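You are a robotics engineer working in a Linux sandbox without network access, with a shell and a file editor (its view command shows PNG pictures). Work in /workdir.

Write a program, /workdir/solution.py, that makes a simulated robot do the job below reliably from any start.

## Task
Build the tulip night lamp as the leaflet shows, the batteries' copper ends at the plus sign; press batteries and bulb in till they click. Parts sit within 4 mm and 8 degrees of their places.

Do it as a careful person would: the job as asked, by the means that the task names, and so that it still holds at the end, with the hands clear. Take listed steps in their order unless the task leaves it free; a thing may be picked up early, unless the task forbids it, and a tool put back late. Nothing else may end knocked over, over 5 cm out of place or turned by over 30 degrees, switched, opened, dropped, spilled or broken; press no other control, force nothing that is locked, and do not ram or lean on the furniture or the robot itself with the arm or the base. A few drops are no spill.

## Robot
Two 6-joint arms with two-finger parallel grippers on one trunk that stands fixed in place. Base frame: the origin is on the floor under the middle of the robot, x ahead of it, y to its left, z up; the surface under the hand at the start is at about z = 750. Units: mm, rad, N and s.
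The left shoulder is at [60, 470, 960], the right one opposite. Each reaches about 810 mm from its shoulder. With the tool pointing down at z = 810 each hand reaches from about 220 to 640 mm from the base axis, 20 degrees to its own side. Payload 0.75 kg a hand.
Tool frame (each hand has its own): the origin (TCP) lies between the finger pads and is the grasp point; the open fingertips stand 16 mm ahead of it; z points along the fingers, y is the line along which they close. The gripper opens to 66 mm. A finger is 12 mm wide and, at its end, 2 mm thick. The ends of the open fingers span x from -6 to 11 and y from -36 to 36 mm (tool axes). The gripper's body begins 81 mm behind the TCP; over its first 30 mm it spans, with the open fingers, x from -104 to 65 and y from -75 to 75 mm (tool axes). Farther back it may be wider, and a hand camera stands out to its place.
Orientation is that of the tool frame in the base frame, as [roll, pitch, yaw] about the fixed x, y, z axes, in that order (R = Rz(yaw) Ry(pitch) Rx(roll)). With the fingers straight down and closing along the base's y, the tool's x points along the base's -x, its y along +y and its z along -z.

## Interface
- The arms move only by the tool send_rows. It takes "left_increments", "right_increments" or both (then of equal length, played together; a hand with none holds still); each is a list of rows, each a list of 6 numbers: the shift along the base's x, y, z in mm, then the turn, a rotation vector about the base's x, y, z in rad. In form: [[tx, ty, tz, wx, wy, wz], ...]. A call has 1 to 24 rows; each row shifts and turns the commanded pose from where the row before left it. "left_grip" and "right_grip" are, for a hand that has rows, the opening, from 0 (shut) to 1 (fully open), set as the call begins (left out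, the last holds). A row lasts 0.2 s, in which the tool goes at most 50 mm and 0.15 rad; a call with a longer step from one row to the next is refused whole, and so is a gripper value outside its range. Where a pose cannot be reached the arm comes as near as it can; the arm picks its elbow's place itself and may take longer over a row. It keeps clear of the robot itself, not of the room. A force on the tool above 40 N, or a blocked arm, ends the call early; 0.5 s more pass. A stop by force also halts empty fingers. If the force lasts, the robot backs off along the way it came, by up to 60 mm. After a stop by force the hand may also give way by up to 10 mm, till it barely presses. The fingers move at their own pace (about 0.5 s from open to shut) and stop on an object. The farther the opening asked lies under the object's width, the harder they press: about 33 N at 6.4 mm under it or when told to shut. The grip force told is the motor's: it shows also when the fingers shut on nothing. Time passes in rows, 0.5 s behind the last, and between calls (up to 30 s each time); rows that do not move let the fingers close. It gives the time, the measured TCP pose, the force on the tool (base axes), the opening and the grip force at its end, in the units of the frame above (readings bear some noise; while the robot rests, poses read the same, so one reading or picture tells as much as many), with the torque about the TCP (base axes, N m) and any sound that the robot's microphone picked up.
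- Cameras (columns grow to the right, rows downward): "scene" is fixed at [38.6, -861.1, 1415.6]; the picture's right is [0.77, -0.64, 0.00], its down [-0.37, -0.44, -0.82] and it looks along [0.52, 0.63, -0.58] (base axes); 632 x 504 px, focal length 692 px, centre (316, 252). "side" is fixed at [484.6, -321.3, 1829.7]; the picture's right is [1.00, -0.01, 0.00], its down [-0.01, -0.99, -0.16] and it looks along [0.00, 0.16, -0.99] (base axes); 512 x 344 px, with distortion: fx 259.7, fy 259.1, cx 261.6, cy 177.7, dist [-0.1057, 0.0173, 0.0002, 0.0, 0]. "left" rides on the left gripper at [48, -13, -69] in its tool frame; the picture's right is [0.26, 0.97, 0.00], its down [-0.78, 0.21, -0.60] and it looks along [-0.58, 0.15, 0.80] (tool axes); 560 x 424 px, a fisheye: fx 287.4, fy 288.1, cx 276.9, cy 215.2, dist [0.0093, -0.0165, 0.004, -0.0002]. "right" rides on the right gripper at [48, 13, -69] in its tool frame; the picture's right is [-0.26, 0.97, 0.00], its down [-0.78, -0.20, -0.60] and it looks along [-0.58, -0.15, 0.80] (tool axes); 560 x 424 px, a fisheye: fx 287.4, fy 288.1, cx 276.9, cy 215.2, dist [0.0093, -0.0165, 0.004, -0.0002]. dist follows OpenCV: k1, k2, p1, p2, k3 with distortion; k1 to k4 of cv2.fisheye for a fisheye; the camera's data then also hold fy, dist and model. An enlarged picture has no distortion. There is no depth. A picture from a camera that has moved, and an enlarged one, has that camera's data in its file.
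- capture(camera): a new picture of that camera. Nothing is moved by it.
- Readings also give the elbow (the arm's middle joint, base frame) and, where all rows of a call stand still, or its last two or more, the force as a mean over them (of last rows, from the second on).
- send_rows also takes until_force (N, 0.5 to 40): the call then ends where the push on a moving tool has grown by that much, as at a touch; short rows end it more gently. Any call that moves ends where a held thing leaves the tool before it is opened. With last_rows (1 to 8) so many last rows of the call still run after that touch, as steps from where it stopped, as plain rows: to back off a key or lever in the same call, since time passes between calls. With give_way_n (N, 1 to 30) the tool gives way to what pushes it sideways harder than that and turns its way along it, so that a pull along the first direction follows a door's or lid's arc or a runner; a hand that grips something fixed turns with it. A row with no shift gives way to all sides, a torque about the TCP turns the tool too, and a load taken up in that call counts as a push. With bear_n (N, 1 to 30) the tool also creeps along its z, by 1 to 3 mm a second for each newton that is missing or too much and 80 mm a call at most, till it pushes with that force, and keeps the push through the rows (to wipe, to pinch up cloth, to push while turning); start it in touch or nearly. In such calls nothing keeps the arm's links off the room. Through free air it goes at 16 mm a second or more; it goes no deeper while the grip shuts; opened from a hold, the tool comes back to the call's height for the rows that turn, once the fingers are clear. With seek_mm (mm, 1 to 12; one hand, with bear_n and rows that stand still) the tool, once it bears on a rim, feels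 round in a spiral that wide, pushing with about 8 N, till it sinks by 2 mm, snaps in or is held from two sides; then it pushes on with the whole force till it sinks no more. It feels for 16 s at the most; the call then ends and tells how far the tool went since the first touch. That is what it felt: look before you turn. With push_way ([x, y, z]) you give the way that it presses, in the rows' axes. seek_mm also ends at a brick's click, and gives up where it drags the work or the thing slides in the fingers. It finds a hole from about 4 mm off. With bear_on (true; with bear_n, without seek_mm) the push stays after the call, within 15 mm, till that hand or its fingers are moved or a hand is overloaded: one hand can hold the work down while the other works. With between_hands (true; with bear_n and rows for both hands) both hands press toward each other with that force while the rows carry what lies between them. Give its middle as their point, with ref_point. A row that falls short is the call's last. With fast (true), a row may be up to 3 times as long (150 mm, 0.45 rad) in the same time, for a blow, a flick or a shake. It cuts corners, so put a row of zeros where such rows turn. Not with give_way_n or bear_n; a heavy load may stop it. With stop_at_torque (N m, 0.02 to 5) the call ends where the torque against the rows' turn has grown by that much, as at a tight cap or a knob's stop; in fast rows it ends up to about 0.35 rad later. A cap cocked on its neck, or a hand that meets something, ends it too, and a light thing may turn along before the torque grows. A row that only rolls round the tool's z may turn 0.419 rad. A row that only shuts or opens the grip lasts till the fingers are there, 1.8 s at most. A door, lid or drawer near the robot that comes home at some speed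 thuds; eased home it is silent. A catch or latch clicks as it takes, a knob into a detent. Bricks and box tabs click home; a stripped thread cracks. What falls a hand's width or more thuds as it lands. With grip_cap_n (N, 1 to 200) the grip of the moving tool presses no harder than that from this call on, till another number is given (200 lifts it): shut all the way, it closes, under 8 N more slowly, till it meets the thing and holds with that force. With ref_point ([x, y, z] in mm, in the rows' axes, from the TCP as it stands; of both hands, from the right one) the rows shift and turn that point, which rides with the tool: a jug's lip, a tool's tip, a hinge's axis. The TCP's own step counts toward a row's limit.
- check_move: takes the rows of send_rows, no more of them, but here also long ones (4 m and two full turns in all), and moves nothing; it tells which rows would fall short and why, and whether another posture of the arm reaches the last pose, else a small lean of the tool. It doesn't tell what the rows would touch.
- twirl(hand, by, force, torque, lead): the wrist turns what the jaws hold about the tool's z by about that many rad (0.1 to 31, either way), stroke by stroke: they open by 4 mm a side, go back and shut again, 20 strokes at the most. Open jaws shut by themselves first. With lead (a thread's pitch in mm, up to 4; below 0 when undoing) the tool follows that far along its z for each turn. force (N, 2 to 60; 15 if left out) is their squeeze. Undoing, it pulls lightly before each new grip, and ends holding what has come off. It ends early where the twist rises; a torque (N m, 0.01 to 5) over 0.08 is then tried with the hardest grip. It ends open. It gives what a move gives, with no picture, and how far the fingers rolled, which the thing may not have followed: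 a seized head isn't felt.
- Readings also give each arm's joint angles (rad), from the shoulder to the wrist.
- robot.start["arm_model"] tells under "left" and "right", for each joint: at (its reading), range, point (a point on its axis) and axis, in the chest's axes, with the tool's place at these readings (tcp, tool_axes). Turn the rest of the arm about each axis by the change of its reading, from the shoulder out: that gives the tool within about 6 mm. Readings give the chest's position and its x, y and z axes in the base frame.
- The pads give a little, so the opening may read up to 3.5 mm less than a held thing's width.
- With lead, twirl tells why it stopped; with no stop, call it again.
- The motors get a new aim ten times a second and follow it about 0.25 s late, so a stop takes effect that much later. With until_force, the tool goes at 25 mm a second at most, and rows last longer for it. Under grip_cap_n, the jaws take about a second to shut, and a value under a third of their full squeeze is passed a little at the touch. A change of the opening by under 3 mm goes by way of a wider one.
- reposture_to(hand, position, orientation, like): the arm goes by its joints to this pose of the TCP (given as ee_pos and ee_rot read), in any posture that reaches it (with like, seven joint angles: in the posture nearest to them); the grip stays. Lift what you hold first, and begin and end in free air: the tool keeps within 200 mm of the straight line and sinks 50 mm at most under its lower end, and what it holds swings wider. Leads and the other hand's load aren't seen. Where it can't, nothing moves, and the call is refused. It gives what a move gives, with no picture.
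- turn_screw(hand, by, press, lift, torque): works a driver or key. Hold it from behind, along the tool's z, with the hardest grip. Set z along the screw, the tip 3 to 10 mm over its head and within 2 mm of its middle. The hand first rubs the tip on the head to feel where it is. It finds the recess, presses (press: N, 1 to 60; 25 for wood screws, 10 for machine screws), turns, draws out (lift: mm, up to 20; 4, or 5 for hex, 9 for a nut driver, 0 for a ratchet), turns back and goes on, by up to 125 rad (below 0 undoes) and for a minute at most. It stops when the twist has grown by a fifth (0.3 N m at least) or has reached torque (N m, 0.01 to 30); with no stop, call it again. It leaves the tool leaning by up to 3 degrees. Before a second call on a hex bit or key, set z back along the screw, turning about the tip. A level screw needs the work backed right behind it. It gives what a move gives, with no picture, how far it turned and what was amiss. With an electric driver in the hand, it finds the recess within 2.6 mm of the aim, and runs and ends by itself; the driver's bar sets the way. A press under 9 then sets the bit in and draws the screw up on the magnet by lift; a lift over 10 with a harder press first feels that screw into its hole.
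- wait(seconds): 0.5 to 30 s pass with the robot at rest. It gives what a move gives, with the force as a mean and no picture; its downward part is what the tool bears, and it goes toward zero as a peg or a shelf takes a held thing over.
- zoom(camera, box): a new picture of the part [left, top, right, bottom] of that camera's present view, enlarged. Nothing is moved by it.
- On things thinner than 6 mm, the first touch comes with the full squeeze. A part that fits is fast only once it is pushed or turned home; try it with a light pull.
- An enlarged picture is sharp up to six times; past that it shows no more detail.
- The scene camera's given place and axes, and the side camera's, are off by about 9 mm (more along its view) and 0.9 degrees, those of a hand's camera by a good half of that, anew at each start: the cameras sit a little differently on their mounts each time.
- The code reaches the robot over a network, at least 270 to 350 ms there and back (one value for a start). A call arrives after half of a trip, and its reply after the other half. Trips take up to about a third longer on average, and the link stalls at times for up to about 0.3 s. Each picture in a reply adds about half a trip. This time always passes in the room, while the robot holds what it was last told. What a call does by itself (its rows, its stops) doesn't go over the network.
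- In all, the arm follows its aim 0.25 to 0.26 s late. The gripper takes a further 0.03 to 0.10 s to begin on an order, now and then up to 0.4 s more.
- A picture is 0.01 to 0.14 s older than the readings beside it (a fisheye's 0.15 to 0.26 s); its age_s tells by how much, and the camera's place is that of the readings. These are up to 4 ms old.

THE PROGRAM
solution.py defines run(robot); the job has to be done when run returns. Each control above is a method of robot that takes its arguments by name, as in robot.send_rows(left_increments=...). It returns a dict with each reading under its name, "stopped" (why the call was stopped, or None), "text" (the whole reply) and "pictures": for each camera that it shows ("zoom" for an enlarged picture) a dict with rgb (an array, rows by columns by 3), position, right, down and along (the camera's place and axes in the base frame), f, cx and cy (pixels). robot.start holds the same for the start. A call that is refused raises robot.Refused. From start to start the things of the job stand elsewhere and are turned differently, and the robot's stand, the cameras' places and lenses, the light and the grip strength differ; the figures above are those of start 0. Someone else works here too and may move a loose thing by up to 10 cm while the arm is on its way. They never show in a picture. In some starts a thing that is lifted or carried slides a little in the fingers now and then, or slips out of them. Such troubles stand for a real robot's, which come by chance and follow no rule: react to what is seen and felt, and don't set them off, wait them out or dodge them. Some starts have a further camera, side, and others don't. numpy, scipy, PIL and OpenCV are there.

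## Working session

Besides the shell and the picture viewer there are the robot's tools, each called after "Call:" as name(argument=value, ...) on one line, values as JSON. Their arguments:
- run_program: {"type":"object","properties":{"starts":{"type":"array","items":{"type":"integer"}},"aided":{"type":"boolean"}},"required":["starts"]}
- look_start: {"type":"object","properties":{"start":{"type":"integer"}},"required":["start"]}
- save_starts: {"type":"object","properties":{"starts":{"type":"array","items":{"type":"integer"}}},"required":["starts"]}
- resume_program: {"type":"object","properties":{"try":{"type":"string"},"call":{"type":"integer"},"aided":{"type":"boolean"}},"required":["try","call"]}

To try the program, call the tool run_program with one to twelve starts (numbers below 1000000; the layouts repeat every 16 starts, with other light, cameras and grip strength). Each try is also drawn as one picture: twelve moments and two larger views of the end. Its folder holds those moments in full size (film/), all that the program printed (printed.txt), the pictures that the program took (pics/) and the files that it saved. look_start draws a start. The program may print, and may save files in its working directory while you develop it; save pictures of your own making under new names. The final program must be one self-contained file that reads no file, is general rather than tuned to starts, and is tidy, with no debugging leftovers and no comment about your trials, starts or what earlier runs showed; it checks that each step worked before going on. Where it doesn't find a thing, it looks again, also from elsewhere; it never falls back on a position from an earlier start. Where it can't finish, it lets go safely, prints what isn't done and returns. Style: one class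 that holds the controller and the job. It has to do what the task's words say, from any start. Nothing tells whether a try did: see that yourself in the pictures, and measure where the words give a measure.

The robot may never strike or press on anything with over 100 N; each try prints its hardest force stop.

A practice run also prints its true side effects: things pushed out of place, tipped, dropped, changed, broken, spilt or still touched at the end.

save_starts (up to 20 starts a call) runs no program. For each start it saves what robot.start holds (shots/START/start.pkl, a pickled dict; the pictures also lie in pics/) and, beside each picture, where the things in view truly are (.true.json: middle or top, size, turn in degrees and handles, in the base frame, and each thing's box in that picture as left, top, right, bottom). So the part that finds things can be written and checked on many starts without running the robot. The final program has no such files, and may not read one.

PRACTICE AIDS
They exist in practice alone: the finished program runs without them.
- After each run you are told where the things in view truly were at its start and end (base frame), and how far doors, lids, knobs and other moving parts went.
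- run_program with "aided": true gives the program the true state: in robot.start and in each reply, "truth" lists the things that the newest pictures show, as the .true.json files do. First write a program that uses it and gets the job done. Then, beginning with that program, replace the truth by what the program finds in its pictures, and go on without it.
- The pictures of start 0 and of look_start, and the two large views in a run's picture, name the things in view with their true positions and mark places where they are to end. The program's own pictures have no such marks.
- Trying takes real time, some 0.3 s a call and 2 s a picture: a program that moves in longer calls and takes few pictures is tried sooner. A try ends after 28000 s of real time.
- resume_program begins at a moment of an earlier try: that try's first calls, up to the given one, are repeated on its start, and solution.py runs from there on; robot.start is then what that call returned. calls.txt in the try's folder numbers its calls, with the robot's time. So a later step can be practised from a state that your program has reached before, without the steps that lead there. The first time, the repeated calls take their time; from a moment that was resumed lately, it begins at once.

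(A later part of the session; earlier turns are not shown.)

View /workdir/pics/m.png

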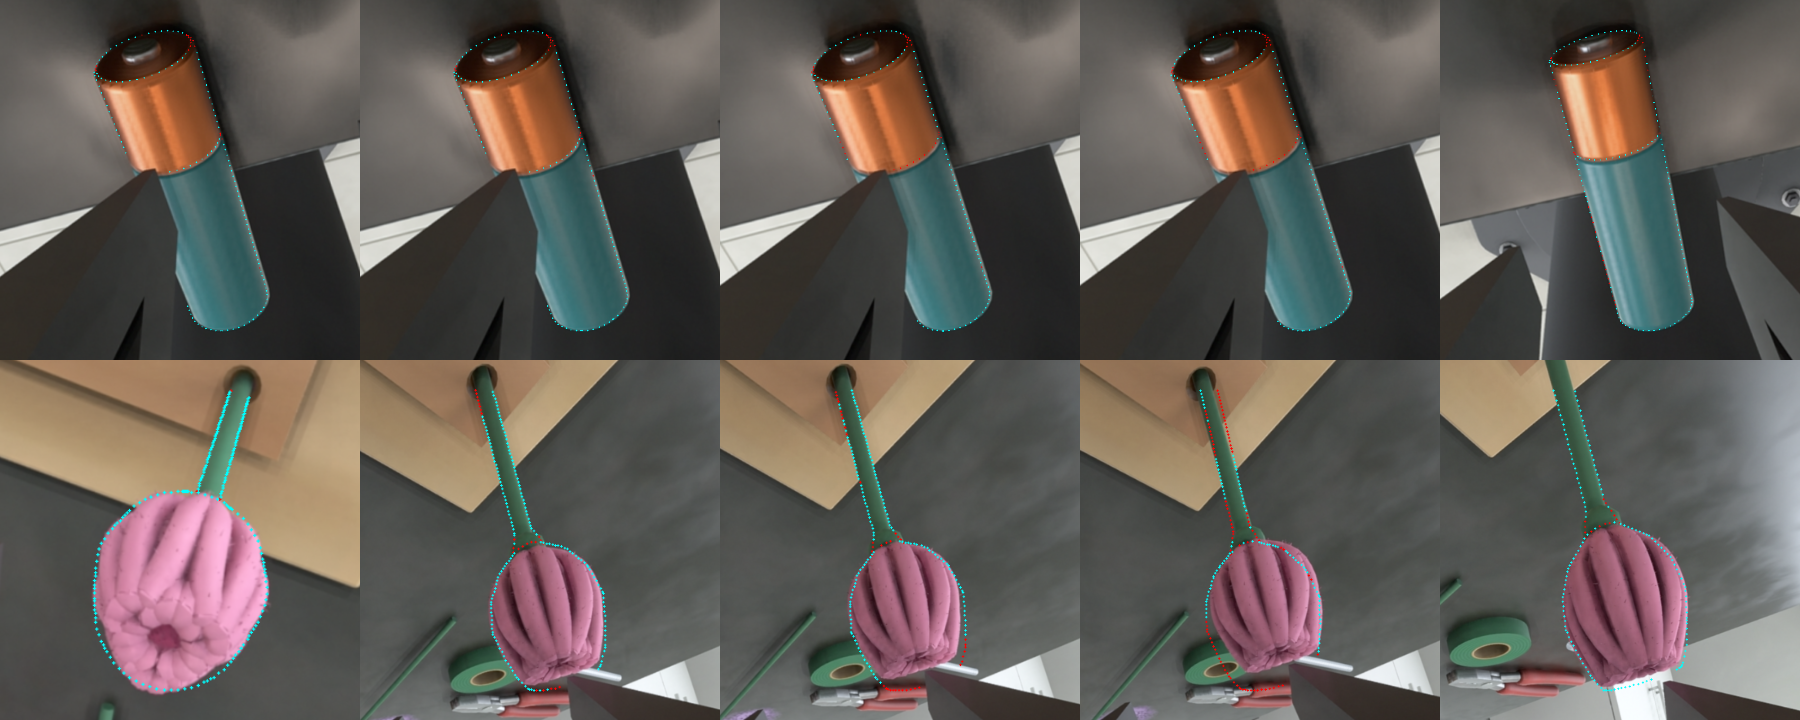

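```bash
cd /workdir && ls && wc -l src/*.py && cat build.py trace.py
```

```text
__pycache__
a1.py
a10.py
a11.py
a12.py
a13.py
a14.py
a15.py
a16.py
a17.py
a18.py
a19.py
a2.py
a20.py
a21.py
a22.py
a23.py
a3.py
a4.py
a5.py
a6.py
a7.py
a8.py
a9.py
b1.py
b2.py
b3.py
b4.py
b5.py
b6.py
build.py
dev.py
ed.py
fit0.py
g1.py
g2.py
g3.py
g4.py
geo.py
kin.py
mont.py
pics
runs
scene.py
shots
solution.py
src
src_v0
start0
t1.py
tools_list.py
trace.py
vis0.py
x1.py
x2.py
  165 src/a_base.py
  130 src/b_solid.py
  119 src/c_parts.py
  265 src/d_vision.py
  144 src/e_reach.py
  723 src/f_job.py
    8 src/g_run.py
 1554 total
import glob,sys
def source(skip=()):
    return '\n'.join(open(f).read().rstrip('\n')+'\n' for f in sorted(glob.glob('/workdir/src/*.py')) if not any(s in f for s in skip))
def load():
    import types
    m=types.ModuleType('S'); src=source(); open('/workdir/pics/S.py','w').write(src); exec(compile(src,'/workdir/pics/S.py','exec'),m.__dict__); return m
if __name__=='__main__':
    src=source()
    if len(sys.argv)>1: src+='\n\nRESUME=%r\n'%('/workdir/'+sys.argv[2] if len(sys.argv)>2 else None)+open(sys.argv[1]).read()
    open('/workdir/solution.py','w').write(src)
import pickle, time, traceback
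np.set_printoptions(precision=1,suppress=True,linewidth=200,legacy='1.25')
KIND={'wooden lamp foot':'foot','green moss deck':'deck','pink chenille tulip':'tulip','clear dome':'dome','pink bow ring':'ring','teal battery':'battery','plug-in bulb':'bulb','tulip board':'board'}
LOG=open('log.txt','w'); MAXFINDS=5; MAXSURVEY=26
DEG=np.array([1,1,1,57.3,57.3,57.3])
class Spy:
    def __init__(s,robot): s.r=robot; s.start=robot.start; s.Refused=robot.Refused; s.n=0; s.truth=robot.start.get('truth',[]); s.clock=0
    def __getattr__(s,k):
        def call(**a):
            r=getattr(s.r,k)(**a); s.n+=1; s.clock=r.get('clock',s.clock)
            if r.get('pictures') and 'truth' in r: s.truth=r['truth']
            return r
        return call
def drawn(r,i=0,size=360):
    v,e=r.scaled[i],r.edges[i]; k=max(1,int(900/v.tone.shape[0]))
    im=cv2.resize((255*(np.clip(v.tone,0,255)/255)**.8).astype(np.uint8),None,fx=k,fy=k,interpolation=cv2.INTER_CUBIC)
    if e is None: return cv2.resize(im,(size,size))
    uv=pixels_of(v,apply(shifted(r.T,r.slips[i]),e.points))
    c=((uv.min(0)+uv.max(0))/2*k); q=max(np.ptp(uv,axis=0).max()*k*.7,30); z=size/2/q
    im=cv2.warpAffine(im,np.array([[z,0,size/2-c[0]*z],[0,z,size/2-c[1]*z]]),(size,size),flags=cv2.INTER_LINEAR)
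    for p,g in zip(uv,e.good): cv2.circle(im,tuple(int(round(x)) for x in (((p+.5)*k-.5)-c)*z+size/2),1,(0,255,255) if g else (255,0,0),-1)
    return im
Base=LampBuilder
class Dev(Base):
    def __init__(s,robot):
        s.spy=Spy(robot)
        if RESUME: s.spy.start=dict(robot.start,pictures=pickle.load(open('/workdir/shots/0/start.pkl','rb'))['pictures'])
        s.views=[]; s.k=0; Base.__init__(s,s.spy); Dev.me=s
    def say(s,*a): print('[%d %.0fs]'%(s.spy.n,s.spy.clock),*a,flush=True,file=LOG)
    def versus(s,kind,T):
        c=apply(T,SHAPES[kind].middle); t=[t for t in s.spy.truth if KIND.get(t['name'])==kind]
        if not t: return ''
        t=min(t,key=lambda t:np.linalg.norm(t['centre']-c)); return 'vs %s'%(c-t['centre'])
    def save(s,tag,r):
        s.k+=1; im=drawn(r); cv2.putText(im,'%d %s %.2f'%(s.spy.n,tag,r.share),(4,14),0,.5,(255,255,0)); cv2.imwrite('f%03d_%03d_%s.jpg'%(s.spy.n,s.k,tag.replace(' ','_')),im[...,::-1])
    def trace(s,tag,*a):
        if tag=='send':
            arm,rows=a; r=s.reply; rest=r['text']
            snd=[l for l in rest.split('\n') if 'heard' in l.lower()]
            if r['stopped'] or snd: s.say('  !',arm.name,str(r['stopped'])[:90],r.get('heard'),'F',np.array(r[arm.name+'_force']))
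            if getattr(s,'loud',0): s.say('    mv',arm.name[0],np.sum(rows,0)*DEG,'->',s.tool(arm)[:3,3],'F',np.array(r[arm.name+'_force']),'gap %.1f'%arm.gap)
        elif tag=='look':
            v=a[0]; s.views.append(dict(n=s.spy.n,hand=v.arm.name,q=v.q,T=v.T,gap=v.arm.gap,error=v.arm.error,truth=s.spy.truth,things=[(t.kind,t.T) for t in s.things],held=[(a.name,a.held) for a in s.arms if a.load]))
        elif tag=='fit':
            why,t,r=a; s.say('fit',why,t.kind,'%.2f'%r.share,'moved',step_between(t.T,r.T)*DEG,s.versus(t.kind,r.T)); s.save(why+' '+t.kind,r)
        elif tag=='landmark': s.say(tag,a[0],[('%.2f'%r.share,r.T[:3,3]) for r,v in a[1]])
        elif tag=='candidates':
            s.say(tag,a[0],[('%.2f'%r.share,apply(r.T,SHAPES[a[0]].middle)) for r in a[1]])
            for r in a[1][:STOCK.get(a[0],1)+1]: s.save('cand '+a[0],r)
        elif tag=='plan':
            t,p=a; s.say('plan',t.kind,t.T[:3,3],p.arm.name,'cost %.1f'%p.cost,'final' if p.final else 'via %s'%p.goal[:3,3],'lean %.0f'%np.degrees(np.arctan2(-p.hold.T[2,0],-p.hold.T[2,2])),'gap %.0f'%p.gap)
        else: s.say(tag,*[round(float(x),2) if isinstance(x,(float,np.floating)) else x for x in a])
    def take_stock(s):
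        if RESUME: return s.restore()
        Base.take_stock(s)
        for a in s.arms: s.say(a.name,a.error*([57.3]*6+[1]*3+[57.3]*3+[1]*3))
        s.say('things',' '.join('%s%s'%(t.kind,t.T[:3,3].round()) for t in s.things)); s.say('cpu',time.process_time())
    def pick(s,*a):
        s.loud=1; r=Base.pick(s,*a); s.loud=0; s.say('picked',r); return r
    def place(s,*a):
        s.loud=1; r=Base.place(s,*a); s.loud=0; s.say('placed',r); return r
    def install(s,t,*a):
        done=[d for d in getattr(s,'done',[]) if d.kind==t.kind]
        if done:
            s.done=[d for d in s.done if d is not done[0]]; s.lamp.append(done[0]); return
        s.dump(); s.finds=0; s.say('=== install',t.kind)
        return Base.install(s,t,*a)
    def find(s,t):
        s.finds=getattr(s,'finds',0)+1
        if s.finds>MAXFINDS: raise Exception('dev abort')
        return Base.find(s,t)
    def survey(s,arms):
        for v in Base.survey(s,arms):
            s.surveys=getattr(s,'surveys',0)+1
            if s.surveys>MAXSURVEY: raise Exception('dev abort')
            yield v
    def dump(s):
        pickle.dump(dict(arms=[{k:v for k,v in vars(a).items() if k not in('other','load')} for a in s.arms],rng=s.random,things=[(t.kind,t.T,([i for i,p in enumerate(s.lamp) if t is p]+[0])[0]) for t in s.things]),open('state_%03d.pkl'%s.spy.n,'wb'))
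    def restore(s):
        st=pickle.load(open(RESUME,'rb')); s.spy.n=int(RESUME[-7:-4]); s.random=st['rng']
        for a,d in zip(s.arms,st['arms']): vars(a).update(d)
        s.read(s.spy.start); s.things=[new_thing(k,T) for k,T,_ in st['things']]; s.foot=s.of_kind('foot')[0]; s.board=s.of_kind('board')[0]; s.lamp=[s.foot]; s.floor=TABLE+12
        s.done=[t for i,t in sorted(((x[2],t) for x,t in zip(st['things'],s.things) if x[2]),key=lambda p:p[0])]
LampBuilder=Dev
plain=run
def run(robot):
    try: plain(robot)
    except Exception: print(traceback.format_exc()[-60:]); traceback.print_exc(file=LOG)
    Dev.me.say('end cpu',time.process_time()); pickle.dump(Dev.me.views,open('views.pkl','wb'))
```

```bash
cd /workdir && cat src/a_base.py src/b_solid.py src/c_parts.py
```

```text
"""Builds the tulip night lamp: batteries, deck, bulb, tulips, dome and bow ring go onto the foot.

Each hand first calibrates its joints and camera on things of known shape. Every part is then found by
its colour, posed by fitting its outline, gripped, measured again in the hand and steered to its place.
Lengths are in mm, angles in rad, and poses are 4 x 4 matrices in the base frame.
"""
from functools import lru_cache
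from itertools import product
from types import SimpleNamespace as Record

import cv2
import numpy as np
from scipy.linalg import block_diag
from scipy.optimize import least_squares
from scipy.spatial import ConvexHull
from scipy.spatial.transform import Rotation

# ---------------------------------------------------------------- poses

X, Y, Z = np.eye(3)
DOWN = np.diag([-1., 1., -1.])
TABLE = 750.


def unit(v):
    return v / (np.linalg.norm(v, axis=-1, keepdims=True) + 1e-12)


def rot(vector):
    return cv2.Rodrigues(np.asarray(vector, float))[0]


def rotvec(R):
    return Rotation.from_matrix(R).as_rotvec()


def pose(R=np.eye(3), p=(0, 0, 0)):
    T = np.eye(4)
    T[:3, :3], T[:3, 3] = R, p
    return T


def inv(T):
    return pose(T[:3, :3].T, -T[:3, :3].T @ T[:3, 3])


def apply(T, points):
    return np.asarray(points, float) @ T[:3, :3].T + T[:3, 3]


def shifted(T, by):
    return T + pose(np.eye(3), by) - np.eye(4)


def swung(T, point, by):
    """The pose turned about a point by a rotation vector."""
    return pose(rot(by), point) @ shifted(T, -point)


def twist(x):
    """The pose of six numbers: a shift and a rotation vector."""
    return pose(rot(x[3:]), x[:3])


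def untwist(T):
    return np.r_[T[:3, 3], rotvec(T[:3, :3])]


def step_between(A, B):
    """The shift and the turn, in the base's axes, that take one pose to the other."""
    return np.r_[B[:3, 3] - A[:3, 3], rotvec(B[:3, :3] @ A[:3, :3].T)]


def between(A, B, share):
    step = step_between(A, B) * share
    return pose(rot(step[3:]) @ A[:3, :3], A[:3, 3] + step[:3])


def spin(by):
    return pose(rot(Z * by))


def spins(count, period=2 * np.pi):
    return [spin(period * k / count) for k in range(count)]


def frame(z, x=X):
    """The rotation with that z axis whose x axis is nearest to x."""
    z = unit(np.asarray(z, float))
    y = np.cross(z, x)
    y = unit(y if np.linalg.norm(y) > 1e-6 else np.cross(z, Y + Z / 2))
    return np.stack([np.cross(y, z), y, z], 1)


def angle(a, b):
    return np.arccos(np.clip(unit(a) @ unit(b), -1, 1))


def yaw_of(T):
    return np.arctan2(T[1, 0], T[0, 0])


def wrap(a, period=2 * np.pi):
    return (a + period / 2) % period - period / 2


# ---------------------------------------------------------------- the arms

SHOULDERS = {'right': np.array([60., -470., 960.]), 'left': np.array([60., 470., 960.])}
JOINT_SIGNS = {'right': np.ones(6), 'left': np.array([-1, 1, 1, -1, 1, -1])}
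UPPER_ARM, FOREARM, HAND = np.array([59.55, 0., 300.]), 300., 199.7
FLANGE = np.array([[0., 0., 1.], [0., 1., 0.], [-1., 0., 0.]])
LOWEST = np.array([-1.9, -1.2, .3, -2.7, .2, -2.95])
HIGHEST = np.array([1.9, 1.15, 2.85, 2.7, 2.1, 2.95])
STIFFNESS = np.array([150, 270, 220, 45, 135, 45]) * 1000.


def chain(shoulder, q):
    """The tool's pose at the joint angles q, with each joint's axis and a point on it."""
    waist = rot(Z * q[0])
    elbow = shoulder + waist @ rot(Y * q[1]) @ UPPER_ARM
    forearm = waist @ rot(Y * (q[1] + q[2] - np.pi / 2))
    wrist = elbow + forearm[:, 0] * FOREARM
    rolled = forearm @ rot(X * q[3])
    flange = rolled @ rot(Y * q[4]) @ rot(X * q[5])
    axes = np.array([Z, waist[:, 1], waist[:, 1], forearm[:, 0], rolled[:, 1], flange[:, 0]])
    points = np.array([shoulder, shoulder, elbow, wrist, wrist, wrist])
    return pose(flange @ FLANGE, wrist + flange[:, 0] * HAND), axes, points


def forward(shoulder, q):
    return chain(shoulder, q)[0]


def jacobian(shoulder, q, point=None):
    """How a point that rides with the tool, and the tool's axes, move with each joint."""
    T, axes, points = chain(shoulder, q)
    return np.vstack([np.cross(axes, (T[:3, 3] if point is None else point) - points).T, axes.T])


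def inverse(shoulder, T):
    """The joint angles for a tool pose, or for many, elbow up; a pose out of reach gives a stretched arm."""
    x, y, z = np.moveaxis(T[..., :3, 3] - HAND * T[..., :3, 2] - shoulder, -1, 0)
    upper = np.linalg.norm(UPPER_ARM)
    d = np.clip(np.sqrt(x * x + y * y + z * z), 30, upper + FOREARM - .01)
    rise = np.arctan2(z, np.hypot(x, y))
    at_shoulder = np.arccos((upper ** 2 + d * d - FOREARM ** 2) / (2 * upper * d))
    at_wrist = np.arccos((FOREARM ** 2 + d * d - upper ** 2) / (2 * FOREARM * d))
    q0 = np.arctan2(y, x)
    q1 = np.pi / 2 - rise - at_shoulder - np.arctan2(UPPER_ARM[0], UPPER_ARM[2])
    q2 = np.pi / 2 - q1 - rise + at_wrist
    forearm = Rotation.from_euler('ZY', np.stack([q0, at_wrist - rise], -1)).as_matrix()
    M = np.swapaxes(forearm, -1, -2) @ T[..., :3, :3] @ FLANGE.T
    return np.stack([q0, q1, q2, np.arctan2(M[..., 1, 0], -M[..., 2, 0]), np.arccos(np.clip(M[..., 0, 0], -1, 1)),
                     np.arctan2(M[..., 0, 1], M[..., 0, 2])], -1)


def joints_read(hand, reply):
    """The joint angles that best agree with both the coarse joint readings and the finer pose reading."""
    q = np.delete(reply[hand + '_joint angles'], 2) * JOINT_SIGNS[hand]
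    told = pose(Rotation.from_euler('xyz', reply[hand + '_ee_rot']).as_matrix(), reply[hand + '_ee_pos'])
    weights = 1 / np.array([.12, .12, .12, .002, .002, .002])
    system = np.vstack([jacobian(SHOULDERS[hand], q) * weights[:, None], np.eye(6) / .00053])
    miss = step_between(forward(SHOULDERS[hand], q), told)
    return q + np.linalg.lstsq(system, np.r_[miss * weights, np.zeros(6)], rcond=None)[0]

# ---------------------------------------------------------------- solids and their outlines

CELLS = 5


def piece(kind, outline, T, height=0., merges=False):
    """A polygon [(a, b, colour of the side that follows)], anticlockwise, turned or drawn along z."""
    corners = np.array([p[:2] for p in outline], float)
    low, high = corners.min(0) - 1, corners.max(0) + 1
    filled = np.zeros((((high - low) * CELLS).astype(int) + 1)[::-1], np.uint8)
    cv2.fillPoly(filled, [np.round((corners - low) * CELLS * 16).astype(np.int32)], 1, shift=4)
    if kind == 'lathe':
        centre, radius = Z * (low[1] + high[1]) / 2, np.hypot(high[0], (high[1] - low[1]) / 2)
        filled[:, :CELLS] = filled[:, CELLS:CELLS + 1] * (low[0] == -1)
    else:
        centre, radius = np.r_[low + high, height] / 2, np.linalg.norm(np.r_[high - low, height]) / 2
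    outer, inner = (cv2.distanceTransform(image, cv2.DIST_L2, 5) for image in (1 - filled, filled))
    sides = np.roll(corners, -1, 0) - corners
    return Record(kind=kind, corners=corners, colours=[p[2] for p in outline], T=T, back=inv(T), height=height,
                  merges=merges, grid=(outer - inner + filled) / CELLS, low=low, centre=apply(T, centre),
                  radius=radius, lengths=np.linalg.norm(sides, axis=1), along=unit(sides),
                  normals=unit(sides)[:, ::-1] * (1, -1))


def lathe(profile, T=np.eye(4), merges=False):
    return piece('lathe', profile, T, merges=merges)


def prism(outline, colour, height, T=np.eye(4), merges=True):
    return piece('prism', [(a, b, colour) for a, b in outline], T, height, merges)


def box(low, high, colour, merges=True):
    (x0, y0, z0), (x1, y1, z1) = np.minimum(low, high), np.maximum(low, high)
    return prism([(x0, y0), (x1, y0), (x1, y1), (x0, y1)], colour, z1 - z0, pose(p=Z * z0), merges)


def distance(part, points):
    """How far points lie outside a piece; inside it, the figure is negative."""
    x, y, z = np.moveaxis(apply(part.back, points), -1, 0)
    a, b = (np.hypot(x, y), z) if part.kind == 'lathe' else (x, y)
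    a, b = (a - part.low[0]) * CELLS, (b - part.low[1]) * CELLS
    i, j = np.clip(a, 0, part.grid.shape[1] - 1), np.clip(b, 0, part.grid.shape[0] - 1)
    d = part.grid[(j + .5).astype(int), (i + .5).astype(int)]
    beyond = np.hypot(a - i, b - j) / CELLS
    d = np.where(beyond > 0, np.hypot(d, beyond), d)
    if part.kind == 'lathe':
        return d
    over = abs(z - part.height / 2) - part.height / 2
    return np.where((d > 0) & (over > 0), np.hypot(d, over), np.maximum(d, over))


def pierced(part, points, rays, steps, among):
    """Which of the rays from the points enter a piece."""
    hit = among & (np.linalg.norm(np.cross(part.centre - points, rays), axis=1) < part.radius)
    hit[hit] = (distance(part, points[hit, None] + rays[hit, None] * steps[:, None]) < -.09).any(1)
    return hit


def spread(a, b, step):
    n = max(1, int(round(np.linalg.norm(b - a) / step)))
    return a + (b - a) * ((np.arange(n) + .5) / n)[:, None]


def turned(v, a):
    return np.stack([v[..., 0] * np.cos(a), v[..., 0] * np.sin(a), v[..., 1] + 0 * a], -1)


def lathe_edges(part, eye, step):
    """Yields points, tangents, outward directions and the inner colour of the edges facing the eye."""
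    for i, (r, z) in enumerate(part.corners):
        before, after = part.colours[i - 1], part.colours[i]
        if r > 0 and (before or after):
            n = max(16, int(2 * np.pi * r / step))
            a = np.arange(n) * 2 * np.pi / n
            points, tangents = turned(part.corners[i], a), turned(X[:2], a + np.pi / 2)
            rays = unit(eye - points)
            f0, f1 = ((turned(part.normals[k], a) * rays).sum(1) for k in (i - 1, i))
            convex = part.along[i - 1] @ part.normals[i] > 0
            crease = (f0 > .1) & (f1 > .1) & (before != after) & bool(before and after)
            for keep, way, colour in (((f0 > 0) & (f1 <= 0) & convex | crease, part.along[i - 1], before),
                                      ((f1 > 0) & (f0 <= 0) & convex, -part.along[i], after)):
                if colour:
                    yield points[keep], tangents[keep], turned(way, a)[keep], colour
        nr, nz = part.normals[i]
        cosine = (nr * r - nz * (eye[2] - z)) / (nr * np.hypot(eye[0], eye[1]) + 1e-9)
        if after and nr > .05 and abs(cosine) < 1:
            flat = spread(part.corners[i], part.corners[i] + part.along[i] * part.lengths[i], step)
            for side in (-1, 1):
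                a = np.full(len(flat), np.arctan2(eye[1], eye[0]) + side * np.arccos(cosine))
                yield turned(flat, a), turned(part.along[i], a), turned(part.normals[i], a), after


def prism_edges(part, eye, step):
    facing = ((eye[:2] - part.corners) * part.normals).sum(1) > 0
    caps = ((0., eye[2] < 0, -Z), (part.height, eye[2] > part.height, Z))
    for i, corner in enumerate(part.corners):
        a, along, out = np.r_[corner, 0], np.r_[part.along[i], 0], np.r_[part.normals[i], 0]
        lines = [(a + Z * z, a + Z * z + along * part.lengths[i], along, out if seen else normal)
                 for z, seen, normal in caps if seen != facing[i]]
        if facing[i] != facing[i - 1] and part.height > 1:
            lines.append((a, a + Z * part.height, Z, -along if facing[i] else np.r_[part.along[i - 1], 0]))
        for start, end, tangent, way in lines if part.colours[i] else ():
            points = spread(start, end, step)
            yield points, np.tile(tangent, (len(points), 1)), np.tile(way, (len(points), 1)), part.colours[i]


def outline(shape, eye, others=()):
    """The edges of a shape that can be seen from the eye, past the others [(shape, its pose)]."""
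    found = []
    for part in shape.pieces:
        trace = lathe_edges if part.kind == 'lathe' else prism_edges
        for points, tangents, ways, colour in trace(part, apply(part.back, eye), shape.step):
            R = part.T[:3, :3].T
            found.append((apply(part.T, points), tangents @ R, ways @ R, np.full(len(points), colour, 'U8'),
                          np.full(len(points), part.merges)))
    points, tangents, ways, colours, merges = (np.concatenate(column) for column in zip(*found))
    rays = unit(eye - points)
    ways = unit(np.cross(rays, tangents)) * np.sign((np.cross(rays, tangents) * ways).sum(1))[:, None]
    steps = np.geomspace(.8, 2 * shape.radius, 32)
    keep = np.ones(len(points), bool)
    for part in shape.pieces:
        keep &= ~pierced(part, points + .1 * ways, rays, steps, keep)
        if part.merges:
            keep &= ~pierced(part, points + .5 * ways, -rays, steps - .8, merges & (colours == part.colours[1]))
    for other, T in others:
        for part in other.pieces:
            keep &= ~pierced(part, apply(inv(T), points), rays @ T[:3, :3], np.geomspace(1.5, 160, 64), keep)
    return points[keep], tangents[keep], ways[keep], colours[keep]

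# ---------------------------------------------------------------- the things on the table

ROUND = 36
PLUS = (35.3, 2.6, 10.7)
RACK = np.array([(x, 41, 8) for x in (-75, 0, 75)])
DECK_HOLES = [rot(Z * a) @ X * 20.1 for a in np.radians([90, 210, 330])]


def solid(pieces, step=2., fuzz=0., turns=1, sign=None, rests=(), marks=(), headings=1):
    """A shape, and what tells it in a picture.

    step spaces the points of its outline and fuzz tells how ragged its pink edges are. It looks the same after
    each of so many turns about z. sign is the colour, radius and place of its most telling patch, rests are
    the ways it can lie on the table, each with the number of headings to try, and marks are coloured points
    that tell which of so many headings it has.
    """
    hull = []
    for part in pieces:
        a, b = part.corners.T
        if part.kind == 'lathe':
            hull += [apply(part.T @ turn, np.c_[a, 0 * a, b]) for turn in spins(12)]
        else:
            hull += [apply(part.T, np.c_[a, b, 0 * a + z]) for z in (0, part.height)]
    hull = np.vstack(hull)
    hull = hull[ConvexHull(hull).vertices]
    middle = (hull.min(0) + hull.max(0)) / 2
    return Record(pieces=pieces, step=step, fuzz=fuzz, turns=turns, sign=sign, rests=rests, marks=marks,
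                  headings=headings, hull=hull, middle=middle, radius=np.linalg.norm(hull - middle, axis=1).max())


def standing(height, headings):
    return pose(p=Z * height), headings


def lying(height, rise):
    return pose(frame([np.cos(rise), 0, np.sin(rise)], Z), Z * height), 24


def foot_shape():
    pieces = [lathe([(0, 0, None), (63.5, 0, None), (66, 2.5, 'wood'), (66, 40.8, 'wood'), (64, 43, 'wood'),
                     (58.9, 43, 'wood'), (56.9, 41.4, 'wood'), (56.9, 30, None), (52.5, 30, None),
                     (52.5, 10.7, None), (0, 10.7, None)])]
    for y in (-21, 21):
        pieces.append(box((-26.1, y - 3.9, 10.7), (26.1, y + 3.9, 12.2), 'black'))
        for end in (-1, 1):
            pieces.append(box((26.1 * end, y - 7.2, 10.7), (28.9 * end, y + 7.2, 23.4), 'black'))
            pieces += [box((17.3 * end, y + 7.8 * side, 10.7), (22.7 * end, y + 9.9 * side, 20.9), 'black')
                       for side in (-1, 1)]
    arm = np.array([(5.4, -2), (5.4, 2), (2, 2)])
    plus = np.vstack([arm @ rot(Z * k * np.pi / 2)[:2, :2].T for k in range(4)]) + PLUS[:2]
    strips = [(x, y, 12.2) for x in (-12, -4, 4, 12) for y in (-21, 21)]
    return solid(pieces + [prism(plus, 'red', .2, pose(p=Z * 10.7))], sign=('wood', 60, Z * 30),
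                 rests=[standing(0, 1)], marks=[('black', strips), ('red', [PLUS] * 8)], headings=120)


def board_shape():
    pegs = [box((x - 3, y - 1.5, 8), (x + 3, y + 1.5, 14), None) for x in (-90, -50, -15, 25) for y in (-41, -60)]
    pieces = [box((-120, -85, 0), (120, 85, 8), 'wood', False), box((-87, 29, 8), (87, 53, 28), 'wood'),
              box((73, -62, 8), (97, -38, 22), 'wood'), box((67, -10, 8), (83, 6, 16), None)]
    return solid(pieces + pegs, 4., sign=('wood', 95, Z * 8), rests=[standing(0, 24)],
                 marks=[('pink', [hole + 91 * Z for hole in RACK])], headings=2)


def leaflet_shape():
    slope = pose(frame([-.84, 0, .55], -Y))
    hem = piece('prism', [(-140, 0, 'white'), (140, 0, 'white'), (140, 120, None), (-140, 120, 'white')], slope, .5)
    return solid([hem, prism([(2, 0), (243, 0), (243, 352), (232, 352)], None, 280, pose(rot(X * np.pi / 2), Y * 140))], 6.)


def deck_shape():
    body = lathe([(2.2, 0, None), (56.1, 0, 'green'), (56.1, 4, 'green'), (27.8, 4, 'green'), (27.8, 24, 'green'),
                  (27, 24, None), (26, 24, None), (26, 17, None), (14, 17, None), (14, 24, None), (13, 24, 'green'),
                  (7.2, 24, 'gold'), (4.5, 24, 'green'), (2.2, 20.7, 'hole')])
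    bush = [(2.2, 17, None), (6, 17, None), (6, 24, None), (4.3, 24, 'green'), (2.2, 20.7, 'hole')]
    return solid([body] + [lathe(bush, pose(p=hole)) for hole in DECK_HOLES], turns=3, sign=('green', 50, Z * 10),
                 rests=[standing(4, 1)], marks=[('hole', [hole + Z * 21.5 for hole in DECK_HOLES])], headings=40)


def battery_shape():
    return solid([lathe([(0, -25, 'teal'), (6.7, -25, 'teal'), (7.05, -24.6, 'teal'), (7.05, 9.1, 'copper'),
                         (7.05, 23.2, 'copper'), (6.7, 23.6, 'any'), (0, 23.6, None)])],
                 1., turns=ROUND, sign=('teal', 10, Z * -8), rests=[lying(10, 0)])


def bulb_shape():
    return solid([lathe([(0, 0, 'gold'), (.9, 0, 'gold'), (2.05, 2, 'gold'), (2.05, 14.1, 'white'),
                         (6.45, 14.1, 'white'), (6.45, 25.9, 'white'), (5.9, 25.9, 'cream'), (8, 31.5, 'cream'),
                         (8, 40.4, 'cream'), (5, 45.2, 'cream'), (0, 45.2, None)])],
                 1., turns=ROUND, sign=('cream', 8, Z * 35), rests=[lying(8, .09)])


def tulip_shape():
    head = [(3.9, 75), (8.8, 80), (11.3, 85), (12.4, 91), (11.2, 97), (9.8, 102), (8.2, 105)]
    return solid([lathe([(0, 0, 'stem'), (1.95, 0, 'stem'), (1.95, 69, 'stem')] + [(r, z, 'pink') for r, z in head]
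                        + [(0, 105, None)])],
                 1., 1.2, ROUND, sign=('pink', 13, Z * 91), rests=[standing(7, 1), lying(4, .11)])


def dome_shape():
    crown = [(55.5 * np.cos(a), 85.5 + 55.5 * np.sin(a), 'any') for a in np.linspace(0, 1.08, 6)]
    return solid([lathe([(0, 0, None), (55.5, 0, 'any')] + crown + [(15, 138.9, None), (0, 138.9, None)]),
                  lathe([(0, 139, 'wood'), (15, 139, 'wood'), (15, 142.7, 'wood'), (7.9, 142.7, 'wood'),
                         (7.9, 165.1, 'wood'), (5.8, 168, 'wood'), (0, 168, None)])],
                 turns=ROUND, sign=('knob', 13, Z * 150), rests=[standing(4, 1)])


def ring_shape():
    a = np.arange(16) * np.pi / 8
    loops = [prism(np.c_[x + 10.65 * np.cos(a), 9 + 7.5 * np.sin(a)], 'pink', 12.05,
                   pose(rot(X * np.pi / 2), Y * -11.65)) for x in (-11.8, 11.8)]
    tube = lathe([(8.75, 0, 'pink'), (13.55, 0, 'pink'), (13.55, 14, 'pink'), (8.75, 14, 'pink')], merges=True)
    return solid([tube] + loops, 1., sign=('pink', 20, (0, -8, 10)), rests=[standing(4, 24)])


SHAPES = {'foot': foot_shape(), 'board': board_shape(), 'deck': deck_shape(), 'battery': battery_shape(),
          'bulb': bulb_shape(), 'tulip': tulip_shape(), 'dome': dome_shape(), 'ring': ring_shape(),
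          'leaflet': leaflet_shape(), 'stand': solid([box((-300, -560, 0), (190, 560, 835), None)]),
          'unseen': solid([box((620, -500, 0), (900, 500, 1150), None)])}
```

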